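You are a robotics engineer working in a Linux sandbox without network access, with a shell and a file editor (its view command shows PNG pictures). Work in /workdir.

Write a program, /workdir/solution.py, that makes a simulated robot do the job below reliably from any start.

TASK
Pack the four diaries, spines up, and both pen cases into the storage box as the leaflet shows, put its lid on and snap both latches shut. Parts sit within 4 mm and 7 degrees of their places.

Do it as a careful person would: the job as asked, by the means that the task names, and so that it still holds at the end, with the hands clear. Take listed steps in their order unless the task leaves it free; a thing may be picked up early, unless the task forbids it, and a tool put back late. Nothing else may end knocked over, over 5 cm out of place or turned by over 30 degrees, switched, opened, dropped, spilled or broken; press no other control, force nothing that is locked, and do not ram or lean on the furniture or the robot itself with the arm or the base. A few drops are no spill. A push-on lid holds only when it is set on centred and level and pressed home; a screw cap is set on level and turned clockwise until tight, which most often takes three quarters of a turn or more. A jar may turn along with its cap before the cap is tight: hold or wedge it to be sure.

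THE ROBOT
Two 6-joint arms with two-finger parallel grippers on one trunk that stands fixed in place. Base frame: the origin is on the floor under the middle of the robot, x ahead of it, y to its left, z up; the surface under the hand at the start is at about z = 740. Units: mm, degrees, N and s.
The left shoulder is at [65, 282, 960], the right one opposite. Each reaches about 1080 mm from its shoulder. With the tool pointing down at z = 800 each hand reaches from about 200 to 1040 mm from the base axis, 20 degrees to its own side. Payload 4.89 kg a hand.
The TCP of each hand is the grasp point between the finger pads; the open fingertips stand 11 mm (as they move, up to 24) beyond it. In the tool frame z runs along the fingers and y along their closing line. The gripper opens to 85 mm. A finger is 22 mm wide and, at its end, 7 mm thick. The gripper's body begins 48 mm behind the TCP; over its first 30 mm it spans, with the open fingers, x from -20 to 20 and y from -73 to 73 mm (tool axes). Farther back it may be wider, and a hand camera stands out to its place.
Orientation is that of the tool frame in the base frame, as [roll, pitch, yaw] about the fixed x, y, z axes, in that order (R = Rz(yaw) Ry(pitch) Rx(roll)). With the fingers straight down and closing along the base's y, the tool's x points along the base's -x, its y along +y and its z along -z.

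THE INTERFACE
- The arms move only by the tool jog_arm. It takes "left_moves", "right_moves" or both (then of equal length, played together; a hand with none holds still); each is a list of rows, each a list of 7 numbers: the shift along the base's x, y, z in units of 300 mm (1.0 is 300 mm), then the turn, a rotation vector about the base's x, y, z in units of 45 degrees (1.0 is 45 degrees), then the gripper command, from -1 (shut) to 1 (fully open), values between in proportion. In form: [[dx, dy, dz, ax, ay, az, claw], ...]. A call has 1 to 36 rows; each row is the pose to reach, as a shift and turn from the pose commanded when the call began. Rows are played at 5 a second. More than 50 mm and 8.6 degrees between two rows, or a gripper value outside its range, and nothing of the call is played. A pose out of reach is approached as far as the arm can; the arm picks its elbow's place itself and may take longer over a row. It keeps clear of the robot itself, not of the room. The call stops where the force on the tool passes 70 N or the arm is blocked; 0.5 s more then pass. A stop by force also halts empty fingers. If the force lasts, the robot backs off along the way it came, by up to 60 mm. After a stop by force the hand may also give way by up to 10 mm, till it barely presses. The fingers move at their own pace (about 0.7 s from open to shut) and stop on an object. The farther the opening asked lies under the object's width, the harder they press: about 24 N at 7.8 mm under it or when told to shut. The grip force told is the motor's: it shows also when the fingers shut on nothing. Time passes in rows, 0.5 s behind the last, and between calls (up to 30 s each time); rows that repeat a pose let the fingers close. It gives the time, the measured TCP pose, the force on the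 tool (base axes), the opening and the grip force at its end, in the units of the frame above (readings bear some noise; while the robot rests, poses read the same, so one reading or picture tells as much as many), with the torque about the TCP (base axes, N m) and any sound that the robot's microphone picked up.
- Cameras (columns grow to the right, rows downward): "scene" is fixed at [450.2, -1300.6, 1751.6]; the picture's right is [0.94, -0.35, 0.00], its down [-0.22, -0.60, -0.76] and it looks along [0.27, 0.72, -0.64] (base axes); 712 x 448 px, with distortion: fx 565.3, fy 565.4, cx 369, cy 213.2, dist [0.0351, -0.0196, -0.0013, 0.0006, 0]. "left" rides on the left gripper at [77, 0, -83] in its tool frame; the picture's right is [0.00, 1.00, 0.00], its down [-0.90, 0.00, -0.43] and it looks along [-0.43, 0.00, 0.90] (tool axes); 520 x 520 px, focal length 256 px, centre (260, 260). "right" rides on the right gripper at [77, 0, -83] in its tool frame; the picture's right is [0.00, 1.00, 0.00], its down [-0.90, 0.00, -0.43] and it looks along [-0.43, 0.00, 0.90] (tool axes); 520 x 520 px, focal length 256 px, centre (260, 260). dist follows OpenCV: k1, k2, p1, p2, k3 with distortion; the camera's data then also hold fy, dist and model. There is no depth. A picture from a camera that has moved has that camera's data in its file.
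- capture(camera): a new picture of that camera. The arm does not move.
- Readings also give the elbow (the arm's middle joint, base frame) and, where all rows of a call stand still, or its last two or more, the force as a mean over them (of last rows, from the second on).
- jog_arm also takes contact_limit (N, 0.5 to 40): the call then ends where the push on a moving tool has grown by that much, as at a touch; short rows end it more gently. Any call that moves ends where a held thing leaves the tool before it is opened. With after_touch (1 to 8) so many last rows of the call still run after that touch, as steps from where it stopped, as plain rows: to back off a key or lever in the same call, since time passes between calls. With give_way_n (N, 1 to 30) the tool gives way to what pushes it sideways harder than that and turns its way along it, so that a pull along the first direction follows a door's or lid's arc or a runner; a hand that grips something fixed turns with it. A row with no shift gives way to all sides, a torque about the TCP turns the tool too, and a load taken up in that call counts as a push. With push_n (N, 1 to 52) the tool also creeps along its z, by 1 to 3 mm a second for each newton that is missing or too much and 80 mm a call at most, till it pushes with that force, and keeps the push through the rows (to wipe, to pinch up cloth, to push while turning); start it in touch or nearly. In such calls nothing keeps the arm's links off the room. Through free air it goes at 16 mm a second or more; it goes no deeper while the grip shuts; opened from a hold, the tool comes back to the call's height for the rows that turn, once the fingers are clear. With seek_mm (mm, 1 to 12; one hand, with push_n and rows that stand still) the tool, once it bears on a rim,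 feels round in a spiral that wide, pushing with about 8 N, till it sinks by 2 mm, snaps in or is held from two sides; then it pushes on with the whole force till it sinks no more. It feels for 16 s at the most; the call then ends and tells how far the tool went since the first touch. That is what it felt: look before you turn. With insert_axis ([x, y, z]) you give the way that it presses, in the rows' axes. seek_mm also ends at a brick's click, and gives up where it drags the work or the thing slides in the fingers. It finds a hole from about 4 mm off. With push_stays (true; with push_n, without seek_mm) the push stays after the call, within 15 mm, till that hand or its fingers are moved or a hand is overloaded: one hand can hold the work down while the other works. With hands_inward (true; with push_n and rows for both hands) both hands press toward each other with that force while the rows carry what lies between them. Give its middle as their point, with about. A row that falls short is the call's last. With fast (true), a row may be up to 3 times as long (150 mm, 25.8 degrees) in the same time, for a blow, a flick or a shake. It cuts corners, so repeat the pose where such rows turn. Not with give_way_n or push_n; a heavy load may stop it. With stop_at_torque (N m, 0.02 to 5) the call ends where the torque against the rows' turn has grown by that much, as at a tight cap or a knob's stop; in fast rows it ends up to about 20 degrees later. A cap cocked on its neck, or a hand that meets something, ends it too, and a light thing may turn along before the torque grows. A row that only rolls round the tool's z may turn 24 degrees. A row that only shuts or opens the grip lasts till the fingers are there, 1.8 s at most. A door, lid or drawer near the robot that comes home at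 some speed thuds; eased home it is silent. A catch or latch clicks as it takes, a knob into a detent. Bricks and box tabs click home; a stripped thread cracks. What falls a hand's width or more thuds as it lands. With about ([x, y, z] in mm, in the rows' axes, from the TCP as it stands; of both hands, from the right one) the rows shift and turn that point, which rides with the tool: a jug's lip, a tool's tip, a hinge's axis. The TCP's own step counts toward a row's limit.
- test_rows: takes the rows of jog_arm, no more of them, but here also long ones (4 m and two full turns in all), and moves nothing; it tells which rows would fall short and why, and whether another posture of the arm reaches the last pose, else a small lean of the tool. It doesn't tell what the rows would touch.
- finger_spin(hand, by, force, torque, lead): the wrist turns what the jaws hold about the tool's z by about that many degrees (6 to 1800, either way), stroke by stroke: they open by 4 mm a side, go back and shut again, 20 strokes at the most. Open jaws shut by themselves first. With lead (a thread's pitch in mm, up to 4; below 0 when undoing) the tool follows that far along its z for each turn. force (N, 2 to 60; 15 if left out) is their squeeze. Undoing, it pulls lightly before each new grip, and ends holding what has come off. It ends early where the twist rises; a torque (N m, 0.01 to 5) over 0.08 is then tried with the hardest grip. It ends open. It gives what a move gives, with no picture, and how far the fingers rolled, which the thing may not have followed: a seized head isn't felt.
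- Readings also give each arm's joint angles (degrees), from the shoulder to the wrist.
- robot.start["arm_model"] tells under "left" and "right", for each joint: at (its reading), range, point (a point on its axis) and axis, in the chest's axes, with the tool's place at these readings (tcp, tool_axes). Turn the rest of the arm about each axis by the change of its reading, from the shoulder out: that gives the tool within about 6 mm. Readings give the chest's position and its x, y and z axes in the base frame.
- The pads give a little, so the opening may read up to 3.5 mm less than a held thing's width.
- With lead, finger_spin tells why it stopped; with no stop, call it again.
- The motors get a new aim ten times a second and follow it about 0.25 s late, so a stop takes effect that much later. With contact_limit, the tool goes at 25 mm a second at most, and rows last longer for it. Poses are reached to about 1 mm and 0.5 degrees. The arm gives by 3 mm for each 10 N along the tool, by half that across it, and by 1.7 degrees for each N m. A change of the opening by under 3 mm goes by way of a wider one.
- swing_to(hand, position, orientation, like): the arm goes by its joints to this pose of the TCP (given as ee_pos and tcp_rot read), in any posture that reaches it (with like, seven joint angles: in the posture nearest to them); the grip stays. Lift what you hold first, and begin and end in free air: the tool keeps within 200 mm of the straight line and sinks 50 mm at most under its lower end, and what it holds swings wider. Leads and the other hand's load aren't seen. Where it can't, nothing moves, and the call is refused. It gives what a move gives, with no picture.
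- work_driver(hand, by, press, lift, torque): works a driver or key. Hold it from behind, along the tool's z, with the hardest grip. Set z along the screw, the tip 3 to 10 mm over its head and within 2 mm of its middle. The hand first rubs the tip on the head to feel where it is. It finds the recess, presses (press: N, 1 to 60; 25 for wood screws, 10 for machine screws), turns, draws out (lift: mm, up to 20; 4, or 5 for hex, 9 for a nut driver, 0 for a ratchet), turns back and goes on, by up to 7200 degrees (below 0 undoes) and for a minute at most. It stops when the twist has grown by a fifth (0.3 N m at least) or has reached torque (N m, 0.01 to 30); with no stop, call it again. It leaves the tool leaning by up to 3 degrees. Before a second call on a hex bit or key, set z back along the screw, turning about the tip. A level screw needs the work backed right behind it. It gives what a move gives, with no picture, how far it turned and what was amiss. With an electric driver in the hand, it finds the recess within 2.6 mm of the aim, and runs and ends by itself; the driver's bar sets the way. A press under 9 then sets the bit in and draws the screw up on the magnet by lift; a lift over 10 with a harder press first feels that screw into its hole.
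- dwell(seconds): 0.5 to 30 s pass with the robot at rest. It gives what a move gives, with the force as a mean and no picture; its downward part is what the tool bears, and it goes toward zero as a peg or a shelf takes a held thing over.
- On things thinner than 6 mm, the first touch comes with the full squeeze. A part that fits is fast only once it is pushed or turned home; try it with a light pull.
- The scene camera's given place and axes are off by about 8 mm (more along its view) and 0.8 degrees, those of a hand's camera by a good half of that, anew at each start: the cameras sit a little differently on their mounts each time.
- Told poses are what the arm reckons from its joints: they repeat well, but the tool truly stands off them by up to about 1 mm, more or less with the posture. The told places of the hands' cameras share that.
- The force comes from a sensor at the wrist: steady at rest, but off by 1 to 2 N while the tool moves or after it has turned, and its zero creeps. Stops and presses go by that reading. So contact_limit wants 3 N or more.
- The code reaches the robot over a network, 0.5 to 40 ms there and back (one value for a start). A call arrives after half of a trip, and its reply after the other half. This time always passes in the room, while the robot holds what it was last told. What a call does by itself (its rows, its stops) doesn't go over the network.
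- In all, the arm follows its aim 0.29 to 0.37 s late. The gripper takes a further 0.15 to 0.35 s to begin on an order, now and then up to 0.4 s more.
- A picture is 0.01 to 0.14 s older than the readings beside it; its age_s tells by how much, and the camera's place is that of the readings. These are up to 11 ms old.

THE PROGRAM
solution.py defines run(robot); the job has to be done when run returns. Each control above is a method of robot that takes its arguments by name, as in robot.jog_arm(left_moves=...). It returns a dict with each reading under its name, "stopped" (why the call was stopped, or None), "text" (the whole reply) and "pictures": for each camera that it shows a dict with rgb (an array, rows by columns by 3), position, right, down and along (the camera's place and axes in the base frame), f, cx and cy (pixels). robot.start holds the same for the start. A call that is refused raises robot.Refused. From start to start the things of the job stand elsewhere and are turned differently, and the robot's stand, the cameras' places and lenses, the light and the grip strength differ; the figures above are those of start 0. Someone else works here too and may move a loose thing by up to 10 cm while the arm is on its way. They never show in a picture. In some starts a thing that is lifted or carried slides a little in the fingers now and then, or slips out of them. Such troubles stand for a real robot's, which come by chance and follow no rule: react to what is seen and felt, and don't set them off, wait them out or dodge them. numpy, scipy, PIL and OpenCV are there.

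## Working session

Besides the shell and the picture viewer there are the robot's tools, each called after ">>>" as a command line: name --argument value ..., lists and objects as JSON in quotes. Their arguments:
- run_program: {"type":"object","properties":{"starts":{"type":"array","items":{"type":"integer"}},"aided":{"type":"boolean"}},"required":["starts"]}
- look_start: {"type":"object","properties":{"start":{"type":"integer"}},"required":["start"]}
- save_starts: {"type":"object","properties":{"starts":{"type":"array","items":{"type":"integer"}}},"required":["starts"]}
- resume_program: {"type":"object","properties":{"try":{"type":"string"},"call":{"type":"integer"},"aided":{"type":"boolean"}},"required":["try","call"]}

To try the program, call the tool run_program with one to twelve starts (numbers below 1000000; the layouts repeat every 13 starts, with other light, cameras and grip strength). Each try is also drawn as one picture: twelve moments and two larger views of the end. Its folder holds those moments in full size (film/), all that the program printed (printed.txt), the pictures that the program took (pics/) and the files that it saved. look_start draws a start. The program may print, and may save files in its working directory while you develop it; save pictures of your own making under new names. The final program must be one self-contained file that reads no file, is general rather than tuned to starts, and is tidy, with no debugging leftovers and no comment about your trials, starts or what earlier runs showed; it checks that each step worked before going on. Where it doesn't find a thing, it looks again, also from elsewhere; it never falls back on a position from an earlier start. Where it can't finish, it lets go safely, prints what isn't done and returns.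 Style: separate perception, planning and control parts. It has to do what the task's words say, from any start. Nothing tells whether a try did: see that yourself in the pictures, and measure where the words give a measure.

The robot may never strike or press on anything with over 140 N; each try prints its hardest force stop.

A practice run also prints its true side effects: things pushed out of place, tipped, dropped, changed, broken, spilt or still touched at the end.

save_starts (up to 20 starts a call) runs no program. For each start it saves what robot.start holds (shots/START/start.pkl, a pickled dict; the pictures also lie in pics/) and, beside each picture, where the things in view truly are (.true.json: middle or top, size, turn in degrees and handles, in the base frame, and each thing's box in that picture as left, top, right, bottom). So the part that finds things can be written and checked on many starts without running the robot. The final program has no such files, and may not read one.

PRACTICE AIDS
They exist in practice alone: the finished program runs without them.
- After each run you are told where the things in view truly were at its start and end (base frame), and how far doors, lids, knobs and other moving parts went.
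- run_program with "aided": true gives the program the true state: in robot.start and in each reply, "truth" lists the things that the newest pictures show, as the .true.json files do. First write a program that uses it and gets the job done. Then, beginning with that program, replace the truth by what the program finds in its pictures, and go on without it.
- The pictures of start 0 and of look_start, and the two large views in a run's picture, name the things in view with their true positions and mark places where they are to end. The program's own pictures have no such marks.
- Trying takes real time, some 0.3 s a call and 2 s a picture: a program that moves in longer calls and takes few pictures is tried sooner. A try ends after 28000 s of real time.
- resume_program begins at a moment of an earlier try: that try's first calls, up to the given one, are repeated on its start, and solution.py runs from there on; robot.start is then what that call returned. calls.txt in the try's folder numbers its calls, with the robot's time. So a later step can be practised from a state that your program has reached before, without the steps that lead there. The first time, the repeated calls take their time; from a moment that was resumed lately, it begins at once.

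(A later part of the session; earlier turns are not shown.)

```bash
cd /workdir; sed -n 960,1400p solution.py
```

```text
def best_docks(scene, side, thing, place, grips, taking):
    """For each grip the best dock at this place, and its cost: infinite where there is none."""
    if thing is LID:
        docks = [Dock(0, 0, 22)]
    elif taking:
        docks = [Dock(tilt, 0, spare) for tilt in (0, -3, 3, -6, 6, -10, 10) for spare in (11, 7)]
    else:
        docks = [Dock(tilt, rise, 5) for tilt in (0, -2.5, 2.5, -5, 5) for rise in (0, 5, 10)]
    costs = np.full((len(docks), len(grips)), np.inf)
    for cost, dock in zip(costs, docks):
        own = (dock.tilt / 4.5)**2 + (dock.rise / 6)**2 + (dock.spare == 7)
        held = place @ dock.offset(thing) @ grips
        tools = dock.meeting(place, grips) if taking else held
        open_to = own < costs.min(axis=0)
        open_to[open_to] = (reachable(scene, side, tools[open_to], 1.5)
                            & (posture(side, held[open_to]).slack > 0))
        if open_to.any():
            arm = posture(side, tools[open_to])
            room = gripper_room(scene, tools[open_to], thing.grip + dock.spare)
            cost[open_to] = np.where(room < -0.3, np.inf, own + np.maximum(3.5 - room, 0)**2 / 4
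                                     + np.maximum(14 - arm.slack, 0)**2 / 30
                                     + np.maximum(np.abs(arm.spin) - 150, 0) / 5)
    return [docks[k] for k in costs.argmin(axis=0)], costs.min(axis=0)


def ascent(side, thing, pose, grip, first):
    """Tool poses that lift the thing straight up from this pose: to the first height, and on
    till it clears everything. It is tipped only as far as the reach demands."""
    height = max(CARRY_HEIGHT - pose[2, 3], 45.0)
    for _ in range(3):
        top = raised(side, pose @ grip, pose[:3, 3], height)
        height += max(CARRY_HEIGHT - transform(top, load_points(thing, grip))[:, 2].min(), 0)
    return [raised(side, pose @ grip, pose[:3, 3], z) for z in np.arange(first, height, 40)] + [top]


def way_down(side, thing, place, dock, grip):
    """Tool poses from high above the thing's place to the mouth of it."""
    mouth = 21 if thing is LID else BOX_RIBS + 9
    return ascent(side, thing, place @ frame(tilt=dock.tilt), grip, mouth)[::-1]


def load_points(thing, grip):
    return transform(inv(grip), block_points(thing))


@dataclass
class Carry:
    side: str
    grip: np.ndarray
    dock: Dock                  # where the thing is taken
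    goal: Spot
    cost: float


def best_carries(scene, thing, place, goals):
    """For each goal that one hand can take the thing to from this place, the safest way."""
    grips, grip_costs = grips_of(thing)
    takes = {side: best_docks(scene, side, thing, place, grips, True) for side in SIDES}
    for goal in goals:
        options = []
        for side, (docks, costs) in takes.items():
            usable = np.flatnonzero(np.isfinite(costs))
            if len(usable):
                puts = best_docks(scene, side, thing, scene.at(goal), grips[usable], False)
                options += [(Carry(side, grips[k], docks[k], goal, grip_costs[k] + costs[k] + cost),
                             put) for k, put, cost in zip(usable, *puts) if np.isfinite(cost)]
        for carry, put in sorted(options, key=lambda option: option[0].cost)[:12]:
            ends = [ascent(carry.side, thing, pose @ dock.offset(thing), carry.grip, 200)[-1]
                    for pose, dock in ((place, carry.dock), (scene.at(goal), put))]
            if transit(scene, carry.side, *ends, thing.grip, load_points(thing, carry.grip)):
                yield carry
                break


def free_spots(scene, thing):
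    """The places, not taken by another thing, where this one could stand, either way round."""
    owners = [LID] if thing is LID else [part for part in PARTS if part.grip >= thing.grip]
    spots = [Spot(owner, in_box, turn) for in_box in (True, False) for owner in owners
             for turn in (0, 180) if in_box or owner in scene.stands]
    others = scene.without(thing).places.values()
    return [spot for spot in spots if all(apart(scene.at(spot), pose)[0] > 20 for pose in others)]


def spare_spots(scene, thing):
    """The free spots where the thing could wait: neither its home nor where it stands."""
    return [spot for spot in free_spots(scene, thing) if (spot.owner, spot.in_box) != (thing, True)
            and (thing not in scene.places or apart(scene.at(spot), scene.places[thing])[0] > 20)]


def nearest_first(scene, spots, pose):
    return sorted(spots, key=lambda spot: sum(apart(scene.at(spot), pose)))


def nearest_spot(scene, thing, pose):
    return nearest_first(scene, free_spots(scene, thing), pose)[0]


def plan_carry(scene, thing):
    """The next carry toward the thing's home: straight there, or to a spot for a new grip."""
    def cheapest(carries):
        return min(carries, key=lambda carry: carry.cost, default=None)

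    place, rest = scene.places[thing], scene.without(thing)
    homes = [Spot(thing, True, turn) for turn in ((0, 180) if thing is LID else (0,))]
    carries = list(best_carries(rest, thing, place, homes))
    if thing is not LID and all(carry.cost > 6 for carry in carries):
        for first in best_carries(rest, thing, place, spare_spots(scene, thing)):
            second = cheapest(best_carries(rest, thing, scene.at(first.goal), homes))
            if second:
                extra = 2 if first.goal.in_box else 3.5
                carries.append(replace(first, cost=first.cost + second.cost + extra))
    return cheapest(carries)


@dataclass
class Stroke:
    side: str
    tools: np.ndarray           # poses in the hinge's frame, beginning and ending in free air
    cost: float


def lift_stroke(attitude):
    """The shut fingers slide under the open latch's edge and follow it up its arc."""
    along = attitude[:3, 2]
    upward = (0, 0, 1) - along[2] * along
    contact = (FINGERTIP - 14) * along + 11 * upward / np.linalg.norm(upward)
    angles = np.radians(np.arange(122, 45, -12))
    across = -LATCH_HALF * along[1] / np.linalg.norm(along[:2])
    arc = frame(27.8 * np.sin(angles), across, 27.8 * np.cos(angles)) @ frame(*-contact) @ attitude
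    under = frame(z=-10) @ arc[0]
    return np.array([frame(x=8) @ under @ frame(z=-40), under, *arc,
                     frame(x=22) @ arc[-1] @ frame(z=-20)])


def press_stroke(attitude):
    """The shut fingers push the raised latch in over the lid. They rise with it as it turns,
    since their friction would jam it otherwise."""
    corners = transform(attitude, combinations((-11, 11), (-7, 7), (FINGERTIP,)).T)
    leading = corners[corners[:, 0] < corners[:, 0].min() + 1].mean(axis=0)
    balls, tools = gripper_balls(0), []
    for latch in transform(frame(tilt=(55, 42, 30, 19, 8, -3)), LATCH_FACE):
        tool = frame(*((0, -12 * attitude[1, 2], latch[-1, 2] - 9) - leading))
        x, y, z = transform(tool @ attitude, balls[:, :3]).T
        before_latch = (np.abs(y) < LATCH_HALF + 2) & (np.abs(latch[:, 2:] - z) < 3.5)
        overlaps = (latch[:, :1] - x + balls[:, 3])[before_latch]
        tools.append(frame(x=overlaps.max()) @ tool @ attitude)
    return np.array([frame(x=28) @ tools[0], *tools, frame(x=38) @ tools[-1]])


@functools.cache
def strokes_of(shape):
    """The stroke for each attitude of the tool that may serve, and what each costs."""
    leans = (63, 55, 47, 40) if shape is lift_stroke else (55, 47, 40, 25)
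    bearing, lean, roll = combinations(np.arange(-90, 91, 7.5), leans, (180, -90, 90))
    attitudes = frame(tilt=lean, yaw=bearing) @ frame(yaw=roll) @ DOWN
    return (np.array([shape(attitude) for attitude in attitudes]),
            (bearing / 50)**2 + np.abs(lean - 55) / 15 + (roll != 180))


def plan_stroke(scene, end, shape, after=None, margin=2.0):
    """The handiest way to make a stroke at the latch of this end of the packed box, or None.

    After another stroke, the same hand in much the same attitude is preferred.
    """
    hinge, scene = scene.hinge(end), scene.packed()
    rest = replace(scene, shut=scene.shut | {end})
    strokes, costs = strokes_of(shape)
    options = []
    for side in SIDES:
        arm = posture(side, hinge @ strokes)
        slack = arm.slack.min(axis=1)
        total = costs + np.exp(1 - slack / 15)
        if after:
            turn = np.abs(arm.spin[:, 0] - posture(side, hinge @ after.tools[-1]).spin)
            total += np.minimum(turn / 90, 2) if side == after.side else 2
        options += [Stroke(side, strokes[k], total[k]) for k in np.flatnonzero(slack > margin)]
    for stroke in sorted(options, key=lambda option: option.cost):
        tools = hinge @ stroke.tools
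        room = min(*gripper_room(rest, tools, 0), *gripper_room(scene, tools[[0, -1]], 0))
        if room > 3 and reachable(scene, stroke.side, tools, margin).all():
            return stroke
    return None


def gets_at(scene, part, place, taking, worst):
    """Whether a hand can take the part at this place, or set it down there, safely enough."""
    grips, costs = grips_of(part)
    return any(min(costs + best_docks(scene, side, part, place, grips, taking)[1]) < worst
               for side in SIDES)


def rack_within_reach(scene):
    farthest = max(PARTS, key=lambda part: scene.places[part][0, 3])
    return gets_at(scene.without(farthest), farthest, scene.places[farthest], True, 9)


def box_within_reach(scene, margin):
    """Whether the hands get at the latches, with so much to spare, and at the end slots."""
    return (all(plan_stroke(scene, end, shape, None, margin)
                for end in (1, -1) for shape in (press_stroke, lift_stroke))
            and all(gets_at(Scene(scene.box), part, scene.home(part), False, 10 - margin / 8)
                    for part in PARTS if abs(part.slot) > 100))


def plan_drag(scene):
    """The side and the tool's poses to drag the box by its rim, as little as will bring all of
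    it well within reach. None if there is no room."""
    others = Scene(None, {thing: pose for thing, pose in scene.places.items()
                          if not scene.in_box(pose)}, scene.stands)
    latches = combinations((-HINGE[0] - 31, HINGE[0] + 31), range(-42, 43, 14), (128, 144)).T
    hull = np.vstack([BOX_OUTLINE.points + (0, 0, 12), latches])
    least = min(8.0, clearance(others, transform(scene.box, hull)).min() - 1)
    moves = [(way, turn, aside) for way in (0, 20, 42, 75, 110)
             for turn in (0, -14, 14, -21, 21, -27, 27, -45, 45)
             for aside in ((0, -35, 35, -70, 70, -110, 110, 180) if way else (0,))]
    for way, turn, aside in sorted(moves, key=lambda move: (move[0] / 50)**4 + (move[1] / 30)**4):
        goal = frame(*-way * frame(yaw=aside)[:2, 0]) @ scene.box @ frame(yaw=turn)
        boxes = np.array([scene.box, *blend(scene.box, goal, 5, 2)])
        if (clearance(others, transform(boxes, hull)).min() < least
                or transform(goal, hull[hull[:, 2] < 20])[:, 0].min() < TABLE_FRONT
                or not box_within_reach(scene.with_box(goal), 20)):
            continue
        walls = [frame(yaw=way) @ frame(TOP_BEAD[way % 180 // 90], 0, BOX_RIM - 9, yaw=flip) @ DOWN
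                 @ frame(z=-FINGERTIP) for way in range(0, 360, 90) for flip in (-90, 90)]
        for wall in sorted(walls, key=lambda wall: (scene.box @ wall)[0, 3]):
            for side in SIDES:
                if (reachable(scene, side, boxes @ wall, 15).all()
                        and np.ptp(posture(side, boxes @ wall).spin) < 90):
                    return side, boxes @ wall
    return None


# ======================================================================================
# Control: one hand
# ======================================================================================

def paced(tools, step, turn):
    """Splits a path into calls: for each the places and rotations of rows that ease in and out."""
    places, rotations = tools[:, :3, 3], Rotation.from_matrix(tools[:, :3, :3])
    effort = np.maximum(np.linalg.norm(np.diff(places, axis=0), axis=1) / step,
                        np.degrees((rotations[1:] * rotations[:-1].inv()).magnitude()) / turn)
    clock = np.append(0, np.cumsum(effort + 1e-6))
    calls = math.ceil(clock[-1] / 32)
    count = np.arange(1, math.ceil(clock[-1] / calls) + 3)
    speeds = np.append(np.minimum(np.minimum(count, count[::-1]) / 2.5, 1), 0)
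    for call in range(calls):
        times = np.minimum((call + np.cumsum(speeds) / speeds.sum()) / calls, 1) * clock[-1]
        yield (np.column_stack([np.interp(times, clock, axis) for axis in places.T]),
               Slerp(clock, rotations)(times))


class Hand:
    """One arm with its gripper and its camera."""

    def __init__(self, robot, side):
        self.robot, self.side = robot, side
        self.readings = robot.start
        self.opening = 85.0             # as last ordered
        self.told_mount = told_mount(robot.start["pictures"][side], self.pose)
        self.mount = self.told_mount.copy()
        self.clicked = False

    @property
    def pose(self):
        return frame(*self.readings[f"{self.side}_ee_pos"], *self.readings[f"{self.side}_tcp_rot"])

    @property
    def width(self):
        return self.readings[f"{self.side}_width"]

    def jog(self, moves, **options):
        rows = [[*map(float, move), self.opening / 42.5 - 1] for move in moves]
        try:
            self.readings = self.robot.jog_arm(**{f"{self.side}_moves": rows}, **options)
        except self.robot.Refused as refusal:
            raise Trouble(f"a move was refused: {refusal}") from refusal
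        self.clicked |= "click" in str(self.readings.get("heard"))
        return self.readings["stopped"]

    def grip(self, opening):
        self.opening = float(opening)
        self.jog(np.zeros((1, 6)))

    def follow(self, tools, step=35.0, turn=8.0, **options):
        """Goes along the poses by so much a row; tells why it stopped early, if it did."""
        if len(tools) == 1 and close(self.pose, tools[0], 0.3, 0.15):
            return None
        for places, rotations in paced(np.array([self.pose, *tools]), step, turn):
            start = self.pose
            turns = (rotations * Rotation.from_matrix(start[:3, :3]).inv()).as_rotvec(degrees=True)
            stopped = self.jog(np.hstack([(places - start[:3, 3]) / 300, turns / 45]), **options)
            if stopped:
                return stopped
        return None

    def move(self, tools, step=35.0, turn=8.0, **options):
        """Goes along poses at which it should touch nothing."""
        stopped = self.follow(tools, step, turn, **options)
        if stopped or not close(self.pose, tools[-1], 6, 3):
            raise Trouble(f"the {self.side} hand did not arrive: {stopped or 'it fell short'}")

    def travel(self, scene, goal, load=None, **options):
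        """Goes to the goal round all that is in the way; load holds points of what it carries."""
        legs = route(scene, self.side, self.pose, goal, max(self.width, self.opening), load)
        if legs is None:
            raise Trouble(f"there is no free way for the {self.side} hand")
        for leg in legs:
            self.move(leg, *(() if load is None else (25.0, 6.5)), **options)

    def withdraw(self):
        """Rises till the fingers are above everything on the table."""
        height = CARRY_HEIGHT + 2 * FINGERTIP - self.pose[2, 3]
        if height > 1:
            self.follow([hovering(self.side, self.pose, height)], 8, 3)

    def look(self):
        picture = self.robot.capture(camera=self.side)["pictures"][self.side]
        return View(picture, self.mount, self.pose, self.width)


# ======================================================================================
# Control: looking
# ======================================================================================

LOOKOUTS = [np.array([x, y, TABLE]) for x in (830, 950, 720) for y in (-200, 100, -620, 300, -800)]


def other_side(side):
    return next(other for other in SIDES if other != side)


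class Workplace:
    """Both hands, and what is known about the table: moves the cameras to keep that up to date."""

    def __init__(self, robot):
        self.hands = {side: Hand(robot, side) for side in SIDES}
        self.scene = Scene()

    def park(self, side):
        if not close(self.hands[side].pose, parking(side), 10, 5):
            self.hands[side].travel(self.scene, parking(side))

    def alone(self, side):
        """This hand, with the other one out of its way."""
        self.park(other_side(side))
        return self.hands[side]

    def view_of(self, hand, target, distance, turn=0.0, slope=0.0):
        tool = viewpoint(self.scene, hand.side, target, distance, turn, slope)
        if tool is None:
            raise Trouble(f"the {hand.side} camera can't be brought over {np.round(target[:2])}")
        hand.travel(self.scene, tool)
        if hand.opening < 85:
            hand.grip(85)
        return hand.look()

    def view_over(self, target, distance, turn=0.0):
        hand = self.alone("left" if target[1] > -30 else "right")
        return self.view_of(hand, target, distance, turn)

    def overviews(self, poses=(), lookouts=LOOKOUTS):
        """Views from above: first of these poses, each from two sides, then of the whole table."""
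        for pose in poses:
            yield self.view_over(np.append(pose[:2, 3], TABLE), 520)
            yield self.view_over(np.append(pose[:2, 3], TABLE), 430, 90)
        for target in lookouts:
            yield self.view_over(target, 520)

    def calibrate_cameras(self):
        """Finds the box, how each camera sits on its hand, and which end of the box is which."""
        self.scene = Scene()
        for hand in self.hands.values():
            hand.mount = hand.told_mount.copy()
        for first in self.overviews():
            rough = sight_box(first)
            if rough.good(0.7, 100):
                break
        else:
            raise Trouble("the box is nowhere to be seen")
        self.scene.box = frame(*rough.pose[:2, 3], TABLE, yaw=heading(rough.pose))
        for side in ("right", "left"):
            hand, middle = self.alone(side), self.scene.box[:3, 3] + (0, 0, 80)
            views = [first] if first.mount is hand.mount else [
                self.view_of(hand, middle + (0, 150 * SIDES[side], 0), 440)]
            views += [self.view_of(hand, middle, *way)
                      for way in ((330, -115, 0), (300, 0, 25), (290, 115, 0))]
            box, misses = calibrate(views, self.scene.box)
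            if max(misses) > 0.8:
                raise Trouble(f"the {side} camera's views of the box do not agree")
            self.scene.box = box if rib_contrast(views, box) > 0 else box @ frame(yaw=180)

    def see_box(self, view, held=()):
        """Takes the box's pose from this view; tells whether it could."""
        box = find_box(view, [*self.scene.blocks(), *held], self.scene.box)
        if box is not None:
            self.scene = self.scene.with_box(box)
        return box is not None

    def see(self, view, thing):
        """Takes a thing's pose from this view; tells whether it is about where it was."""
        pose = find_thing(view, thing, self.scene.without(thing).blocks(), self.scene.places[thing])
        if pose is not None:
            self.scene.record(thing, pose)
        return pose is not None

    def seek_box(self, views, held=()):
        """Finds the box, by its lid if that is on, and returns the first view that shows it."""
        for view in views:
            if self.scene.lid_is_on():
                before = self.scene.places[LID]
                lid = find_thing(view, LID, (), before, 200, 45)
                if lid is not None:
                    self.scene = self.scene.with_box(lid @ inv(before) @ self.scene.box)
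                    return view
            elif self.see_box(view, held):
                return view
        raise Trouble("the box is nowhere to be seen")

    def look_at_box(self):
        return self.seek_box(self.overviews([self.scene.box]))

    def scan(self, things, lookouts=()):
        """Looks for these things where they were last seen; returns those that were not found."""
        missing = list(things)
        for view in self.overviews((self.scene.places[thing] for thing in things
                                    if thing in missing and thing in self.scene.places), lookouts):
            for thing in list(missing):
                if not (thing in self.scene.places and self.see(view, thing)):
                    pose = find_anywhere(view, thing, self.scene)
                    if pose is None:
                        continue
                    self.scene.record(thing, pose)
                missing.remove(thing)
            if not missing:
                break
        return missing

    def seek(self, things):
        """Finds these things, wherever they stand on the table."""
        missing = self.scan(things, LOOKOUTS)
```

```bash
cd /workdir; sed -n 1400,1820p solution.py
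```

```text
        missing = self.scan(things, LOOKOUTS)
        if missing:
            raise Trouble(f"not seen standing anywhere: {', '.join(t.name for t in missing)}")

    def seek_lost(self, thing):
        """Finds a missing thing. A part that is askew in its slot still counts as lost over it."""
        spot = self.scene.at(self.scene.lost_over[thing])
        self.scene.places[thing] = spot
        for turn in (0, 90):
            view = self.view_over(spot[:3, 3], 380, turn)
            pose = find_thing(view, thing, (), spot, 110, 24)
            if pose is None:
                pose = find_askew(view, thing, spot)
            if pose is not None:
                self.scene.record(thing, pose)
                break
        else:
            self.seek([thing])
        pose = self.scene.places[thing]
        if thing is LID or stands_in(spot, pose) or not stands_in(spot, pose, 85, 60, 60, 20):
            del self.scene.lost_over[thing]

    def survey(self):
        """Looks afresh at everything that is not under the lid."""
        if LID not in self.scene.lost_over:
            self.look_at_box()
            scene = self.scene
            if not scene.lid_is_on():
                known = [thing for thing in scene.places if thing not in scene.lost_over]
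                racked = [part for part in known if part is not LID and part in scene.stands
                          and stands_in(scene.stands[part], scene.places[part])]
                self.scan(known)
                scene.follow_rack(racked)
        for thing in list(self.scene.lost_over):
            self.seek_lost(thing)


# ======================================================================================
# Control: carrying
# ======================================================================================

class Mover:
    """Takes one thing up and sets it down again."""

    def __init__(self, work, thing):
        self.work, self.thing = work, thing
        self.hand = self.grip = None

    def run(self):
        """Carries the thing one stage toward its home or, if it is askew, stands it up."""
        try:
            askew_in = self.work.scene.lost_over.get(self.thing)
            goal = self.take(self.approach()) if askew_in is None else self.straighten(askew_in)
            if not self.shift(goal):
                self.carry(goal)
            self.verify()
        except Trouble:
            self.let_go()
            raise

    def draw_rack(self):
        """Pulls the rack a little toward the robot by this part, which stays in its slot."""
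        try:
            self.take(self.approach())
            way = -frame(yaw=heading(facing(self.pose, np.eye(4))))[:3, 0]
            for distance in (40, -6):
                self.hand.follow([frame(*distance * way) @ self.hand.pose], 3, contact_limit=25)
        finally:
            self.let_go()

    @property
    def pose(self):
        """Of the thing in the fingers."""
        return self.hand.pose @ inv(self.grip)

    def over(self, tool):
        return hovering(self.hand.side, tool, 160 if self.thing is LID else 85)

    def holding(self):
        return self.hand.opening == 0 and -4.5 < self.hand.width - self.thing.grip < 2

    def check_hold(self):
        if not self.holding():
            raise Trouble(f"the {self.thing.name} is not in the fingers")

    def approach(self):
        """Hovers over the thing, as often as it turns out to stand a little off."""
        work, thing = self.work, self.thing
        for _ in range(4):
            carry, place = plan_carry(work.scene, thing), work.scene.places[thing]
            if carry is None:
                raise Trouble(f"no hand can carry the {thing.name} from where it is")
            self.hand, self.grip = work.alone(carry.side), carry.grip
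            self.hand.travel(work.scene, self.over(carry.dock.meeting(place, carry.grip)))
            if not work.see(self.hand.look(), thing):
                break
            if close(place, work.scene.places[thing], 3.5, 1.5):
                return carry
        raise Trouble(f"the {thing.name} is not where it was seen before")

    def take(self, carry):
        thing, hand, dock = self.thing, self.hand, carry.dock
        place = self.work.scene.places[thing]
        meeting = dock.meeting(place, self.grip)
        hand.grip(thing.grip + dock.spare)
        stopped = hand.follow([self.over(meeting), meeting], 5, 2, contact_limit=6)
        if stopped and not close(hand.pose, meeting, 8 if thing is LID else 3, 3):
            raise Trouble(f"the fingers met something on their way down to the {thing.name}")
        if dock.tilt:
            hand.grip(thing.grip + 3)
            hand.move([place @ dock.offset(thing) @ self.grip], 3)
        self.squeeze()
        return carry.goal

    def straighten(self, spot):
        """Takes a leaning part: feels down round its spine and leads that back over the slot."""
        scene, thing, slot = self.work.scene, self.thing, self.work.scene.at(spot)
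        carry = next(best_carries(scene.without(thing), thing, slot, [spot]), None)
        if carry is None:
            raise Trouble(f"no hand gets at the leaning {thing.name}")
        hand = self.hand = self.work.alone(carry.side)
        self.grip = carry.grip

        def tool(*offset):
            return hovering(hand.side, carry.dock.meeting(slot @ frame(*offset), self.grip), 0)

        x, y, z = (inv(slot) @ scene.places[thing])[:3, 3]
        hand.travel(scene, self.over(tool(x, y, z)))
        hand.grip(thing.grip + 16)
        hand.follow([tool(x, y, z)], 3, 2, contact_limit=4)
        z += hand.pose[2, 3] - tool(x, y, z)[2, 3] + 2.5
        hand.follow([tool(x, y, z)], 3)
        hand.grip(thing.grip + 9)
        hand.follow([tool(-4 * np.sign(x), y, z), tool(0, y, z)], 3, 2, contact_limit=7)
        hand.follow([tool(0, y, 0)], 3, 2, contact_limit=4)
        self.squeeze()
        return spot

    def squeeze(self):
        self.hand.grip(0)
        self.check_hold()
        self.work.scene = self.work.scene.without(self.thing)
        self.work.scene.lost_over.pop(self.thing, None)

    def shift(self, goal):
        """Sets a part right that is in its goal's slot already, without lifting it out."""
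        place, dock = self.work.scene.at(goal), self.docking(goal)
        if self.thing is LID or dock is None or not close(self.pose, place, 20, 15):
            return False
        seat = place @ dock.offset(self.thing) @ self.grip
        self.hand.follow(frame(z=7) @ [self.hand.pose, seat], 2, 1, contact_limit=12)
        return self.seat(goal, dock)

    def carry(self, goal):
        """Lifts the thing and brings it to the goal; in trouble, back to where it stood."""
        origin = nearest_spot(self.work.scene, self.thing, self.pose)
        self.lift()
        try:
            self.put(goal)
        except Trouble:
            if self.holding():
                self.rise()
                self.put(origin)
            raise

    def lift(self):
        way = ascent(self.hand.side, self.thing, self.pose, self.grip, 40)
        stopped = self.hand.follow(way[:1], 5, 2, contact_limit=15)
        self.check_hold()
        if stopped:
            raise Trouble(f"the {self.thing.name} caught on something")
        self.hand.move(way[1:], 15, 4)

    def side_views(self):
        """Views of the box by the other hand, which keeps its distance."""
        work = self.work
        for slope, distance in ((55, 500), (42, 560)):
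            yield work.view_of(work.hands[other_side(self.hand.side)],
                               work.scene.box[:3, 3] + (0, 0, 100), distance, 0, slope)

    def inspect(self, with_box):
        """Measures how the thing sits in the fingers and, if asked, where the box is."""
        self.check_hold()
        views = [self.hand.look()]
        if self.thing is LID and with_box:
            views.append(next(self.side_views()))
        grip = find_in_hand(views, self.thing, self.hand.pose, self.grip)
        if grip is not None:
            self.grip = grip
        if with_box:
            self.work.seek_box(itertools.chain(views[-1:], self.side_views()),
                               [solid(self.thing, self.pose)])

    def docking(self, spot):
        """The dock for setting the thing down at this spot as it sits in the fingers, or None."""
        scene = self.work.scene
        docks, costs = best_docks(scene, self.hand.side, self.thing, scene.at(spot),
                                  self.grip[None], False)
        return docks[0] if np.isfinite(costs[0]) else None

    def put(self, goal):
        """Sets the thing down at the goal or, failing that, at the nearest spare spot."""
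        scene = self.work.scene
        spots = nearest_first(scene, spare_spots(scene, self.thing), scene.at(goal))
        tries = ((spot, aside) for spot in (goal, *spots) for aside in (0, 3, -3)
                 if self.docking(spot))
        if not any(self.lower(spot, aside) for spot, aside in itertools.islice(tries, 7)):
            raise Trouble(f"the {self.thing.name} can't be set down")

    def lower(self, spot, aside):
        """One try, with a fresh look at each stage; it ends let go, or lifted clear again."""
        work, thing = self.work, self.thing
        hand, dock, stage = work.alone(self.hand.side), self.docking(spot), 0

        def way():
            return way_down(hand.side, thing, work.scene.at(spot) @ frame(x=aside), dock, self.grip)

        hand.travel(work.scene, way()[0], load_points(thing, self.grip))
        for _ in range(6):
            self.inspect(spot.in_box)
            dock = self.docking(spot)
            if dock is None:
                break
            top, *between, mouth = way()
            if not close(hand.pose, (top, mouth)[stage], 22, 12):
                self.rise()
                work.alone(hand.side).travel(work.scene, top, load_points(thing, self.grip))
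                stage = 0
            elif stage == 0:
                if hand.follow([top, *between, mouth], 5, 1.5, contact_limit=6):
                    break
                stage = 1
            else:
                if not hand.follow([mouth], 2, 1, contact_limit=6) and self.seat(spot, dock):
                    return True
                break
        self.rise()
        return False

    def rise(self):
        self.check_hold()
        if self.pose[2, 3] < CARRY_HEIGHT:
            self.hand.move(ascent(self.hand.side, self.thing, self.pose, self.grip, 40), 10, 3)

    def seat(self, spot, dock):
        """Lowers the thing till it bears and lets go, unless it was stopped too high up."""
        thing, hand, place = self.thing, self.hand, self.work.scene.at(spot)
        seated = place @ dock.offset(thing)
        seat = seated @ self.grip
        if not hand.follow([frame(z=7) @ seat], 5, 1.5, contact_limit=6):
            hand.follow([frame(z=0 if dock.rise else -10) @ seat], 1.2, 1, contact_limit=4.5)
        limit = 4.5 if thing is LID else 11
        if self.pose[2, 3] - seated[2, 3] > limit:
            self.inspect(False)
        self.check_hold()
        if self.pose[2, 3] - seated[2, 3] > limit:
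            return False
        hand.grip(thing.grip + dock.spare)
        self.work.scene.places[thing] = place
        hand.move([self.over(hand.pose)], 8, 3)
        return True

    def verify(self):
        """Sees where the thing has come to stand, and the box with it."""
        work, thing, view = self.work, self.thing, self.hand.look()
        if thing is LID:
            work.see_box(next(self.side_views()))
        elif work.scene.in_box(work.scene.places[thing]):
            work.seek_box(itertools.chain([view], work.overviews([work.scene.box])))
        if not work.see(view, thing):
            raise Trouble(f"the {thing.name} is not seen where it was set down")

    def let_go(self):
        """Frees the hand after a failed step: what it still holds is lowered till it bears."""
        scene, thing, hand = self.work.scene, self.thing, self.hand
        last = scene.places[thing] if thing in scene.places else self.pose
        scene.lost_over.setdefault(thing, nearest_spot(scene, thing, last))
        if hand is None:
            return
        if self.holding():
            hand.follow([frame(z=TABLE - 5 - self.pose[2, 3]) @ hand.pose], 4, contact_limit=5)
        if hand.opening == 0 and hand.width > 3:
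            hand.grip(hand.width + 7)
        hand.withdraw()


# ======================================================================================
# Control: the job
# ======================================================================================

class Job:
    def __init__(self, robot):
        self.work = Workplace(robot)
        self.tries = dict.fromkeys((*PARTS, LID), 0)

    def steps(self):
        """What is to be done, in order."""
        yield "finding the box", self.work.calibrate_cameras
        yield "finding the parts and the lid", functools.partial(self.work.seek, (*PARTS, LID))
        yield "bringing the rack within reach", self.bring_rack_near
        yield "bringing the box within reach", self.bring_box_near
        for part in PARTS:
            yield f"packing the {part.name}", functools.partial(self.place, part)
        yield "checking the packed box", self.check_packing
        yield "putting the lid on", functools.partial(self.place, LID)
        yield "shutting the first latch", functools.partial(self.shut_latch, 1)
        yield "shutting the second latch", functools.partial(self.shut_latch, -1)

    def insist(self, name, step):
        """Does a step, and after trouble looks round and starts it again."""
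        for attempt in range(5):
            try:
                if attempt and self.work.scene.places:
                    self.work.survey()
                step()
                return True
            except Trouble as trouble:
                print(f"While {name}: {trouble}.")
        return False

    def do(self):
        """Returns the steps that are left undone."""
        steps = list(self.steps())
        while steps and self.insist(*steps[0]):
            steps.pop(0)
        for side, hand in self.work.hands.items():
            try:
                hand.withdraw()
                self.work.park(side)
            except Trouble as trouble:
                print(f"While withdrawing: {trouble}.")
        return [name for name, _ in steps]

    def bring_rack_near(self):
        if not rack_within_reach(self.work.scene):
            Mover(self.work, PARTS[0]).draw_rack()
            self.work.survey()

    def bring_box_near(self):
        """Drags the box a little where a latch or a slot is out of reach."""
        work = self.work
        for _ in range(4):
            drag = None if box_within_reach(work.scene, 8) else plan_drag(work.scene)
            if drag is None:
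                return
            (side, tools), box = drag, work.scene.box
            hand = work.alone(side)
            hand.travel(work.scene, hovering(side, tools[0], 120))
            work.seek_box(itertools.chain([hand.look()], work.overviews([box])))
            if not close(box, work.scene.box, 3, 1):
                continue
            hand.grip(22)
            if not hand.follow([hovering(side, tools[0], 30), tools[0]], 5, 2, contact_limit=6):
                hand.grip(0)
                hand.follow(tools[1:], 3, 1.5, contact_limit=25)
                hand.grip(22)
            hand.withdraw()
            work.look_at_box()

    def place(self, thing):
        """Carries the thing home, by way of other spots if need be, and sees that it is there.

        At first it has to be well inside the allowed 4 mm; after some tries, just inside will do.
        """
        while not self.work.scene.is_home(thing, 2.7 if self.tries[thing] < 4 else 3.7):
            if self.tries[thing] >= 10:
                raise Trouble(f"the {thing.name} does not stay in its place")
            self.tries[thing] += 1
            Mover(self.work, thing).run()

    def check_packing(self):
        """Sees all parts in the box once more before the lid hides them."""
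        work = self.work
        view = work.look_at_box()
        doubtful = [part for part in PARTS if not work.see(view, part)]
        if doubtful:
            work.seek(doubtful)
        for part in PARTS:
            if not work.scene.is_home(part, 3.6):
                self.place(part)

    def shut_latch(self, end):
        """Works the latch till it has clicked and is seen shut, or twice is seen shut."""
        work, sightings = self.work, 0
        work.look_at_box()
        for _ in range(3):
            press = self.stroke(end, press_stroke, self.stroke(end, lift_stroke))
            clicked = work.hands[press.side].clicked
            seen = latch_is_shut(work.look_at_box(), work.scene.hinge(end))
            sightings += seen
            if seen and (clicked or sightings > 1):
                work.scene.shut |= {end}
                return
        raise Trouble("the latch does not snap")

    def stroke(self, end, shape, after=None):
        """Makes a stroke at a latch, gently, and returns it. A press goes on till the click."""
        work = self.work
        stroke = plan_stroke(work.scene, end, shape, after)
        if stroke is None:
            raise Trouble("the latch is out of reach")
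        hand, hinge = work.alone(stroke.side), work.scene.hinge(end)
        tools, inward = hinge @ stroke.tools, frame(*-2.5 * hinge[:3, 0])
        hand.clicked = False
        hand.grip(0)
        hand.travel(work.scene, tools[0])
        stopped = hand.follow(tools[1:-1], 2.5, 2, contact_limit=9)
        for _ in range(3):
            if shape is press_stroke and not (stopped or hand.clicked):
                stopped = hand.follow([inward @ hand.pose], 2.5, contact_limit=9)
        hand.follow([tools[-1] @ inv(tools[-2]) @ hand.pose], 5, contact_limit=12)
        return stroke


def run(robot):
    undone = Job(robot).do()
    print(f"Not done: {', '.join(undone)}." if undone else "The box is packed and latched.")
```

```bash
cd /workdir; ls runs/032_start532 runs/032_start520; cat runs/032_start532/printed.txt | tail -20; echo ----; grep -n '' runs/032_start532/dbg.txt | tail -70 | cut -c1-220
```

```text
runs/032_start520:
calls.txt
dbg.txt
film
film.png
log.pkl
pics
printed.txt
solution.py

runs/032_start532:
calls.txt
dbg.txt
film
film.png
log.pkl
pics
printed.txt
solution.py
The box is packed and latched.
----
120:[282 677s]   seat white  [-0.1  0.   0.5  0.   0.2 -0.3] (0, 0)
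121:[285 682s]     box  sup 0.89 n 76 d 0.2  true-est [ 0.6 -0.1 -0.5] yaw 0.5 tilt 0/0.0
122:[285 682s]     thing white  sup 1.00 n 80 d 0.2 1.00 true-est [-0.1 -0.   0. ] yaw 0.5 tilt 0/0.0
123:[285 682s]   home white  [-0.3  0.2 -0. ]
124:[285 682s] PLAN yellow pen case right cost 5.3 lean 0 tip [ 0.  0. 99.] cam [ -0.  77. 206.] 0,11 -> yellow pen case True 0 (1.8s)
125:[288 690s]     thing yellow sup 0.91 n 73 d 0.2 1.00 true-est [0.5 0.5 0. ] yaw 0.3 tilt 0/0.0
126:[296 712s]     hand yellow sup 0.96 n 48 d 1.8 [ 0.   0.7 -1.2  0.3 -0.  -0. ] true-est [0.2 0.3 1.8] yaw 0.3 tilt 5/5.3
127:[296 712s]     box  sup 0.96 n 85 d 0.2  true-est [-0.5  0.2 -0.5] yaw 0.3 tilt 0/0.0
128:[298 718s]     hand yellow sup 0.96 n 48 d 1.8 [ 0.1  0.4 -1.   0.2 -0.   0. ] true-est [-0.2  1.   1.4] yaw 0.3 tilt 5/4.6
129:[298 718s]     box  sup 1.00 n 41 d 0.4  true-est [-0.2  0.8 -0.5] yaw 0.2 tilt 0/0.0
130:[301 726s]   seat yellow [-0.3  0.2 -0.6  0.   0.1  0. ] (-5, 10)
131:[304 730s]     box  sup 1.00 n 67 d 0.2  true-est [-0.5  0.1 -0.5] yaw 0.2 tilt 0/0.0
132:[304 730s]     thing yellow sup 0.96 n 77 d 0.2 1.00 true-est [0.3 1.1 0. ] yaw 0.2 tilt 0/0.0
133:[304 730s]   home yellow [ 0.7  0.4 -0. ]
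134:[304 730s] PLAN green pen case right cost 0.4 lean 7 tip [  0. -20.  94.] cam [ -0.   43.4 209.6] 0,11 -> green pen case True 0 (0.4s)
135:[307 738s]     thing green  sup 0.89 n 71 d 0.3 1.00 true-est [-0.   0.8  0. ] yaw 0.5 tilt 0/0.0
136:[315 759s]     hand green  sup 0.92 n 48 d 1.6 [ 0.  -0.  -2.   0.9 -0.   0.1] true-est [0.4 0.5 1.9] yaw -0.3 tilt 0/0.7
137:[315 759s]     box  sup 0.89 n 82 d 0.2  true-est [-0.3 -0.1 -0.5] yaw 0.4 tilt 0/0.0
138:[317 765s]     hand green  sup 0.96 n 51 d 1.6 [ 0.   0.7 -2.2  0.9 -0.   0. ] true-est [0.1 0.3 2.3] yaw 0.2 tilt 1/0.9
139:[317 765s]     box NOT SEEN
140:[321 772s]     box  sup 0.77 n 127 d 0.3  true-est [-0.  -0.5 -0.5] yaw 0.4 tilt 0/0.0
141:[324 781s] STOP right stopped in row 13 (right hand): the force on the tool changed by as much as was asked; the commanded pose now lies on the row's line, as far along as the tool got None [783.7, -204.2, 862.0] [0.
142:[324 781s]   seat green  [-0.3  1.1 -2.2  0.5  0.   0.2] (0, 0)
143:[327 786s]     box  sup 0.93 n 55 d 0.2  true-est [-0.1  0.1 -0.5] yaw 0.4 tilt 0/0.0
144:[327 786s]     thing green  sup 0.99 n 79 d 0.3 1.00 true-est [-0.1  0.4  0. ] yaw 0.1 tilt 0/0.0
145:[327 786s]   home green  [-0.2  0.4  0.3]
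146:[333 797s]     box  sup 0.89 n 150 d 0.2  true-est [-0.3 -0.1 -0.5] yaw 0.2 tilt 0/0.0
147:[333 797s]     thing blue d sup 1.00 n 80 d 0.3 1.00 true-est [0.2 0.2 0. ] yaw 0.3 tilt 0/0.0
148:[333 797s]     thing pink d sup 1.00 n 80 d 0.3 1.00 true-est [ 0.4 -0.1  0. ] yaw 0.4 tilt 0/0.0
149:[333 797s]     thing purple sup 1.00 n 80 d 0.3 1.00 true-est [ 0.4 -0.2  0. ] yaw -0.0 tilt 0/0.0
150:[333 797s]     thing white  sup 1.00 n 80 d 0.3 1.00 true-est [-0.2  0.3  0. ] yaw 0.4 tilt 0/0.0
151:[333 797s]     thing yellow sup 1.00 n 80 d 0.4 1.00 true-est [0.5 0.8 0. ] yaw 0.1 tilt 0/0.0
152:[333 797s]     thing green  sup 1.00 n 80 d 0.6 1.00 true-est [0.2 0.2 0. ] yaw 0.1 tilt 0/0.0
153:[333 797s]   home blue d [-0.9  0.1 -0.1]
154:[333 797s]   home pink d [ 0.3 -0.2 -0.2]
155:[333 797s]   home purple [-1.1 -0.3  0.2]
156:[333 797s]   home white  [-1.1 -0.4 -0.2]
157:[333 797s]   home yellow [0.7 0.5 0.1]
158:[333 797s]   home green  [-0.7  0.   0.1]
159:[333 797s] PLAN lid right cost 0.0 lean 0 tip [ 0.  0. 18.] cam [ -0.  77. 125.] 0,22 -> lid True 0 (0.1s)
160:[336 803s]     thing lid sup 1.00 n 123 d 0.1 1.00 true-est [-0.2  0.2  0.3] yaw -0.2 tilt 0/0.0
161:[342 822s] !!SLID handled box lid [ 0.5 -0.3 22.1] -> [-3.9 -1.4 21.2] tilt 0 14 since 341
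162:[343 827s] !!MOVED ribbed storage box [834.0, -265.0, 822.0] 145.0 -> [836.0, -254.0, 822.0] 148.0 tilt 0 since 342
163:[343 827s] !!MOVED blue diary [925.0, -330.0, 806.0] -35.0 -> [929.0, -314.0, 806.0] -32.0 tilt 0 since 342
164:[343 827s] !!MOVED pink diary [884.0, -301.0, 806.0] -35.0 -> [887.0, -288.0, 806.0] -33.0 tilt 0 since 342
165:[343 827s] !!MOVED purple diary [846.0, -274.0, 806.0] -35.0 -> [848.0, -262.0, 806.0] -32.0 tilt 0 since 342
166:[343 827s] !!MOVED white diary [807.0, -247.0, 806.0] -35.0 -> [808.0, -237.0, 806.0] -33.0 tilt 0 since 342
167:[343 827s] !!MOVED green pen case [771.0, -222.0, 804.0] -35.0 -> [771.0, -214.0, 804.0] -32.0 tilt 0 since 342
168:[343 827s] !!MOVED yellow pen case [738.0, -200.0, 804.0] -35.0 -> [737.0, -193.0, 804.0] -32.0 tilt 0 since 342
169:[349 839s]     hand lid sup 0.69 n 104 d 0.2 [ -1.7  -6.3   1.  -10.3   2.7  -0.6] true-est [ 0.1  0.2 -1. ] yaw 1.0 tilt 11/10.8
170:[349 839s]     box  sup 0.86 n 83 d 0.5  true-est [-0.2  0.1 -0.5] yaw 0.3 tilt 0/0.0
171:[354 847s]     hand lid sup 0.77 n 116 d 0.2 [ 0.1  0.1  0.   0.  -0.   0.1] true-est [-0.3 -0.4 -0.1] yaw 0.0 tilt 0/0.4
172:[354 847s]     box  sup 1.00 n 40 d 0.8  true-est [ 0.1 -0.7 -0.5] yaw 0.5 tilt 0/0.0
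173:[357 854s] STOP right stopped in row 10 (right hand): the force on the tool changed by as much as was asked; the commanded pose now lies on the row's line, as far along as the tool got None [834.6, -253.4, 933.5] [-0
174:[357 854s]   seat lid [-0.2 -0.3  0.   0.   0.  -0.1] (0, 0)
175:[363 864s]     box  sup 1.00 n 25 d 0.8  true-est [-0.7  0.1 -0.5] yaw 0.4 tilt 0/0.0
176:[363 864s]     thing lid sup 1.00 n 107 d 0.2 1.00 true-est [ 0.7 -0.5  0.3] yaw 0.5 tilt 0/0.0
177:[363 864s]   home lid [-0.1  0.4 -0.2]
178:[369 877s]     thing lid sup 1.00 n 126 d 0.2 1.00 true-est [ 0.7 -0.9  0.3] yaw 0.6 tilt 0/0.0
179:[374 896s]   stroke  (1, 'right', 0.0) False
180:[379 908s] HEARD right None click [670.2, -148.6, 904.8] [-0.7, 1.1, -1.1] 0.0
181:[379 908s]   stroke  (1, 'right', 0.0) True
182:[385 920s]     thing lid sup 0.94 n 119 d 0.2 1.00 true-est [ 0.1 -0.6  0.3] yaw 0.6 tilt 0/0.0
183:[385 920s]   latch  0.125 None
184:[388 923s]     thing lid sup 0.94 n 119 d 0.2 1.00 true-est [ 0.1 -0.7  0.3] yaw 0.6 tilt 0/0.0
185:[394 943s]   stroke  (-1, 'right', 3.6) False
186:[403 971s] HEARD right None click [978.0, -382.5, 908.3] [-0.1, -0.6, -2.2] 0.0
187:[403 971s]   stroke  (-1, 'right', 4.2) True
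188:[412 991s]     thing lid sup 0.89 n 112 d 0.3 1.00 true-est [-0.1 -1.1  0.3] yaw 0.5 tilt 0/0.0
189:[412 991s]   latch  0.11 None
```

```bash
cd /workdir; cat dev/dbg.py; cat dev/tr.py dev/tp.py dev/lg.py dev/mc.py | head -120
```

```text
# ---------------- debug layer ----------------
import pickle, time, traceback, sys
np.set_printoptions(precision=1, suppress=True, linewidth=200)
DBG = dict(truth={}, log=[], n=0, t=0, out=open('dbg.txt', 'w'))
def six(T): return np.r_[T[:3,3],Rotation.from_matrix(T[:3,:3]).as_euler('xyz',degrees=True)]
def dprint(*a): print(f"[{DBG['n']} {DBG['t']:.0f}s]", *a, file=DBG['out'], flush=True)
def tru(thing):
    t=DBG['truth'].get('ribbed storage box' if thing is None else 'handled box lid' if thing is LID else thing.name)
    return t
def vs(thing,pose):
    t=tru(thing)
    if not t or t['n']<DBG['n']-1: return ''
    c=transform(inv(pose),[t['centre']])[0]-(0,0,82.5 if thing is None else 19.7 if thing is LID else thing.size[2]/2)
    return f"true-est {c} yaw {(t['yaw']+(90 if thing is LID else 0)-heading(pose)+90)%180-90:.1f} tilt {t['tilt']}/{slant(pose):.1f}"
def trace_note(kind, thing, r, extra):
    name = thing.name[:6] if thing else ''
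    if isinstance(r, Fit):
        e = six(extra) if kind=='hand' else '' if extra is None else f'{extra:.2f}'
        dprint('   ', kind, name, f"sup {r.support:.2f} n {r.found} d {r.doubt:.1f}", e, vs(thing, r.pose) or six(r.pose)[[0,1,2,5]])
    elif isinstance(r, np.ndarray): dprint(' ', kind, name, six(r), extra or '')
    else: dprint(' ', kind, name, r, extra)
    return r
class Spy:
    def __init__(s, robot): s.r=robot; s.Refused=robot.Refused; s.start=robot.start; s.note(robot.start)
    def note(s, r):
        DBG['t']=r.get('t',DBG['t'])
        if 'left_ee_pos' in r: DBG['r']=r
        R=DBG['r']
        for t in r.get('truth') or []:
            old=DBG['truth'].get(t['name']); new=DBG['truth'][t['name']]=dict(t,n=DBG['n'],held=None)
            th=next((p for p in PARTS if p.name==t['name']), LID if 'lid' in t['name'] else None)
            for side in SIDES:
                c=transform(inv(frame(*R[side+'_ee_pos'],*R[side+'_tcp_rot'])),[t['centre']])[0]
                if th and abs(c[1])<10 and np.linalg.norm(c)<110 and R[side+'_grip_force']>5 and R[side+'_width']>8: new['held']=c
            if old is None or 'latch' in t['name']: continue
            if new['held'] is not None and old['held'] is not None:
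                if np.linalg.norm(new['held']-old['held'])>2.6: dprint('!!SLID',t['name'],old['held'],'->',new['held'],'tilt',old['tilt'],t['tilt'],'since',old['n'])
            elif new['held'] is None and np.linalg.norm(np.subtract(t['centre'],old['centre']))>(7 if old['held'] is None else 15):
                dprint('!!MOVED' if old['held'] is None else '!!FELL',t['name'],old['centre'],old['yaw'],'->',t['centre'],t['yaw'],'tilt',t['tilt'],'since',old['n'])
    def __getattr__(s, name):
        def call(**k):
            r=getattr(s.r,name)(**k); DBG['n']+=1; s.note(r)
            if r.get('stopped') or r.get('heard'):
                side='left' if 'left_moves' in k else 'right'
                dprint('STOP' if r.get('stopped') else 'HEARD', side, r.get('stopped'), r.get('heard'), r.get(side+'_ee_pos'), r.get(side+'_ft_force'), r.get(side+'_width'))
            return r
        return call
_View=View
class View(_View):
    def __init__(s, picture, mount, tool, opening):
        super().__init__(picture, mount, tool, opening)
        DBG['log'].append(dict(n=DBG['n'],picture={k:v for k,v in picture.items()},mount=mount,tool=tool,width=opening,truth=dict(DBG['truth']),
            scene=dump_scene(DBG['work'].scene)))
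def dump_scene(sc): return dict(box=sc.box,places={t.name:p for t,p in sc.places.items()},stands={t.name:p for t,p in sc.stands.items()},shut=sc.shut)
_Workplace=Workplace
class Workplace(_Workplace):
    def __init__(s, robot): super().__init__(robot); DBG['work']=s
_plan_carry=plan_carry
def plan_carry(scene, thing):
    t0=time.time(); c=_plan_carry(scene, thing)
    if c:
        g=c.grip; tip=g[:3,3]+24*g[:3,2]
        dprint(f"PLAN {thing.name} {c.side} cost {c.cost:.1f} lean {math.degrees(math.atan2(g[1,2],-g[2,2])):.0f} tip {tip} cam {transform(g,[CAMERA])[0]} {c.dock.tilt},{c.dock.spare} -> {c.goal.owner.name} {c.goal.in_box} {c.goal.turn} ({time.time()-t0:.1f}s)")
    return c
_inspect=Mover.inspect
def _i(s,with_box):
    k=len(DBG['log']); g=s.grip; _inspect(s,with_box)
    DBG['log'][k].update(held=s.thing.name,nominal=g)
Mover.inspect=_i
_find_box=find_box
def find_box(view,blocks,around):
    p=_find_box(view,blocks,around)
    if p is None: dprint('    box NOT SEEN')
    else: trace_note('box',None,replace(fit(box_tracer(view,blocks),p,FLAT,(2,)),pose=p),None)
    return p
_is_home=Scene.is_home
def _ih(s,thing,within):
    d=inv(s.home(thing))@facing(s.places[thing],s.home(thing))
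    if np.linalg.norm(d[:3,3])<20: dprint('  home',thing.name[:6],six(d)[[0,1,5]])
    return _is_home(s,thing,within)
Scene.is_home=_ih
_run=run
def run(robot):
    try: globals().get('EXPERIMENT',_run)(Spy(robot))
    except Exception: dprint(traceback.format_exc()); print(traceback.format_exc()[-150:])
    finally: pickle.dump(DBG['log'],open('log.pkl','wb'))
# can a part that stands a little off in its box slot be taken again?
import sys,time
from t_latch import *
for s in range(13):
    sc,_=truth_scene(s); d=None if within_reach(sc,8) else plan_drag(sc)
    if d: sc=sc.with_box(d[1][-1]@inv(d[1][0])@sc.box)
    out=[]
    for p in PARTS:
        row=''
        for dx,dy in ((0,4),(2,-4),(-2,4)):
            sc.places[p]=sc.home(p)@frame(dx,dy)
            c=min(best_carries(sc.without(p),p,sc.places[p],[Spot(p,True,0)]),key=lambda c:c.cost,default=None)
            row+=' --' if c is None else f' {c.cost:2.0f}'
        sc.places[p]=sc.home(p); out.append(row)
    print(s,'|'.join(out))
import sys,time
from t_latch import *
def desc(g):
    tip=g[:3,3]+24*g[:3,2]
    return f"lean {math.degrees(math.atan2(g[1,2],-g[2,2])):4.0f} tl {math.degrees(math.asin(g[0,2])):3.0f} off {tip[1]:4.0f} z {tip[2]:4.0f} cam {np.sign(g[1,0]):2.0f} camz {(g@[77,0,-83,1])[2]:4.0f}"
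def simulate(sc,parts=True,verbose=True):
    t0=time.time(); d=None if box_within_reach(sc,8) else plan_drag(sc); ok=True
    if d:
        b=sc.box; sc=sc.with_box(d[1][-1]@inv(d[1][0])@sc.box); print('   drag',d[0],sc.box[:2,3]-b[:2,3],round(heading(inv(b)@sc.box)),round(time.time()-t0,1),'s')
    elif not box_within_reach(sc,8): print('   NO DRAG',round(time.time()-t0,1))
    for p in (*PARTS,LID) if parts else ():
        for hop in range(3):
            t0=time.time(); c=plan_carry(sc,p)
            if c is None: print('  ',p.name,'NONE'); ok=False; break
            goal=sc.at(c.goal); d,k=best_docks(sc.without(p),c.side,p,goal,c.grip[None],False)
            if verbose and (c.cost>5.5 or hop): print(f'   {p.name[:6]:6} {c.side:5} cost {c.cost:4.1f} {desc(c.grip)} take {c.dock.tilt},{c.dock.spare} put {d[0].tilt},{d[0].rise} -> {c.goal.owner.name[:5]} {c.goal.in_box} {c.goal.turn} room {gripper_room(sc.without(p),goal@d[0].offset(p)@c.grip,p.grip+5):.1f} t {time.time()-t0:.1f}')
            sc.places[p]=goal
            if c.goal.owner==p and c.goal.in_box: break
        sc.places[p]=sc.home(p)
    for end in(1,-1):
        for sh in(lift_stroke,press_stroke):
            st=plan_stroke(sc,end,sh,None if sh is lift_stroke else st)
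            if st is None: print('   latch',end,sh.__name__,'NONE'); ok=False; continue
            z=st.tools[0,:3,2]; T=sc.hinge(end)@st.tools; B=gripper_balls(0); P=transform(T,B[:,:3])
            if verbose and abs(z[1])>.3: print('   latch',end,sh.__name__,st.side,'az',round(math.degrees(math.atan2(-z[1],-z[0]))),'lean',round(math.degrees(math.acos(-z[2]))),'x',st.tools[0,:3,0],'slack',posture(st.side,T).slack.min().round(),'room',gripper_room(replace(sc.packed(),shut=frozenset({end})),T,0).min().round(1),'ends',gripper_room(sc.packed(),T[[0,-1]],0),'spin',posture(st.side,T[0]).spin.round(),'far',(P[...,0]+B[:,3]-0.58*(P[...,2]-740)).max().round())
    return ok
if __name__=='__main__':
  for s in map(int,sys.argv[1:]):
    sc,_=truth_scene(s); print('== layout',s,sc.box[:2,3],round(heading(sc.box))); simulate(sc)
import sys, pickle, glob, numpy as np, cv2, importlib.util, subprocess
from lib import montage
np.set_printoptions(precision=1, suppress=True, linewidth=200)
src=''.join(open('/workdir/dev/src/'+f).read() for f in open('/workdir/dev/order.txt').read().split())
def trace_note(k,t,r,e): return r
exec(compile(src,'src','exec'),globals())
BY={t.name.split()[0]:t for t in (*PARTS,LID)}
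def log(run): return pickle.load(open(f'/workdir/runs/{run}/log.pkl','rb'))
def view(e): return View(e['picture'],e['mount'],e['tool'],e['width'])
def at(L,n): return next(e for e in L if e['n']==n)
def scene_of(e):
    s=e['scene']; f=lambda d:{BY[k.split()[0]]:v for k,v in d.items()}
    return Scene(s['box'],f(s['places']),f(s['stands']),s['shut'])
def six(T): return np.r_[T[:3,3],Rotation.from_matrix(T[:3,:3]).as_euler('xyz',degrees=True)]
def big(e,S=2): return cv2.resize(np.asarray(e['picture']['rgb']).astype(np.uint8),None,fx=S,fy=S,interpolation=cv2.INTER_CUBIC)
def dots(im,px,col,S=2,r=1):
    for p in np.reshape(px,(-1,2)):
        if np.abs(p).max()<3000: cv2.circle(im,tuple(np.round(((p+0.5)*S-0.5)*8).astype(int).tolist()),int(r*8),col,-1,cv2.LINE_AA,3)
from tp import *
def rand_scene(rng):
    while True:
        base=rng.choice([0,90,180,270]); 
        box=frame(rng.uniform(760,900),rng.uniform(-340,-60),TABLE,yaw=base+rng.uniform(-25,25))
        rack=frame(rng.uniform(770,870),box[1,3]+rng.uniform(280,440),750,yaw=rng.uniform(-25,25))
        lid=frame(rng.uniform(780,960),box[1,3]-rng.uniform(350,500),740,yaw=rng.uniform(0,180))
        if lid[1,3]<-740 or rack[1,3]>270: continue
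        sc=Scene(box)
        for n,x in zip('yellow purple blue green white pink'.split(),(-128,-80,-27,21,69,122)): sc.places[BY[n]]=rack@frame(x=x)
        sc.places[LID]=lid; sc.stands=dict(sc.places)
        others=Scene(None,sc.places,sc.stands)
        latches = combinations((-HINGE[0] - 25, HINGE[0] + 25), range(-42, 43, 14), (132, 144)).T
        hull = np.vstack([BOX_OUTLINE.points + (0, 0, 12), BOX_OUTLINE.points*(1,1,0)+(0,0,12), BOX_OUTLINE.points*(1,1,0)+(0,0,100),latches])
        if clearance(others,transform(box,hull)).min()>3: return sc,rack
if __name__=='__main__':
  for k in range(int(sys.argv[1]),int(sys.argv[2])):
    sc,rack=rand_scene(np.random.default_rng(k)); t0=time.time()
    print('==',k,six(sc.box)[[0,1,5]].round(),six(rack)[[0,1,5]].round(),six(sc.places[LID])[[0,1,5]].round(),flush=True)
    print('   ',simulate(sc,verbose=False),round(time.time()-t0),flush=True)
```

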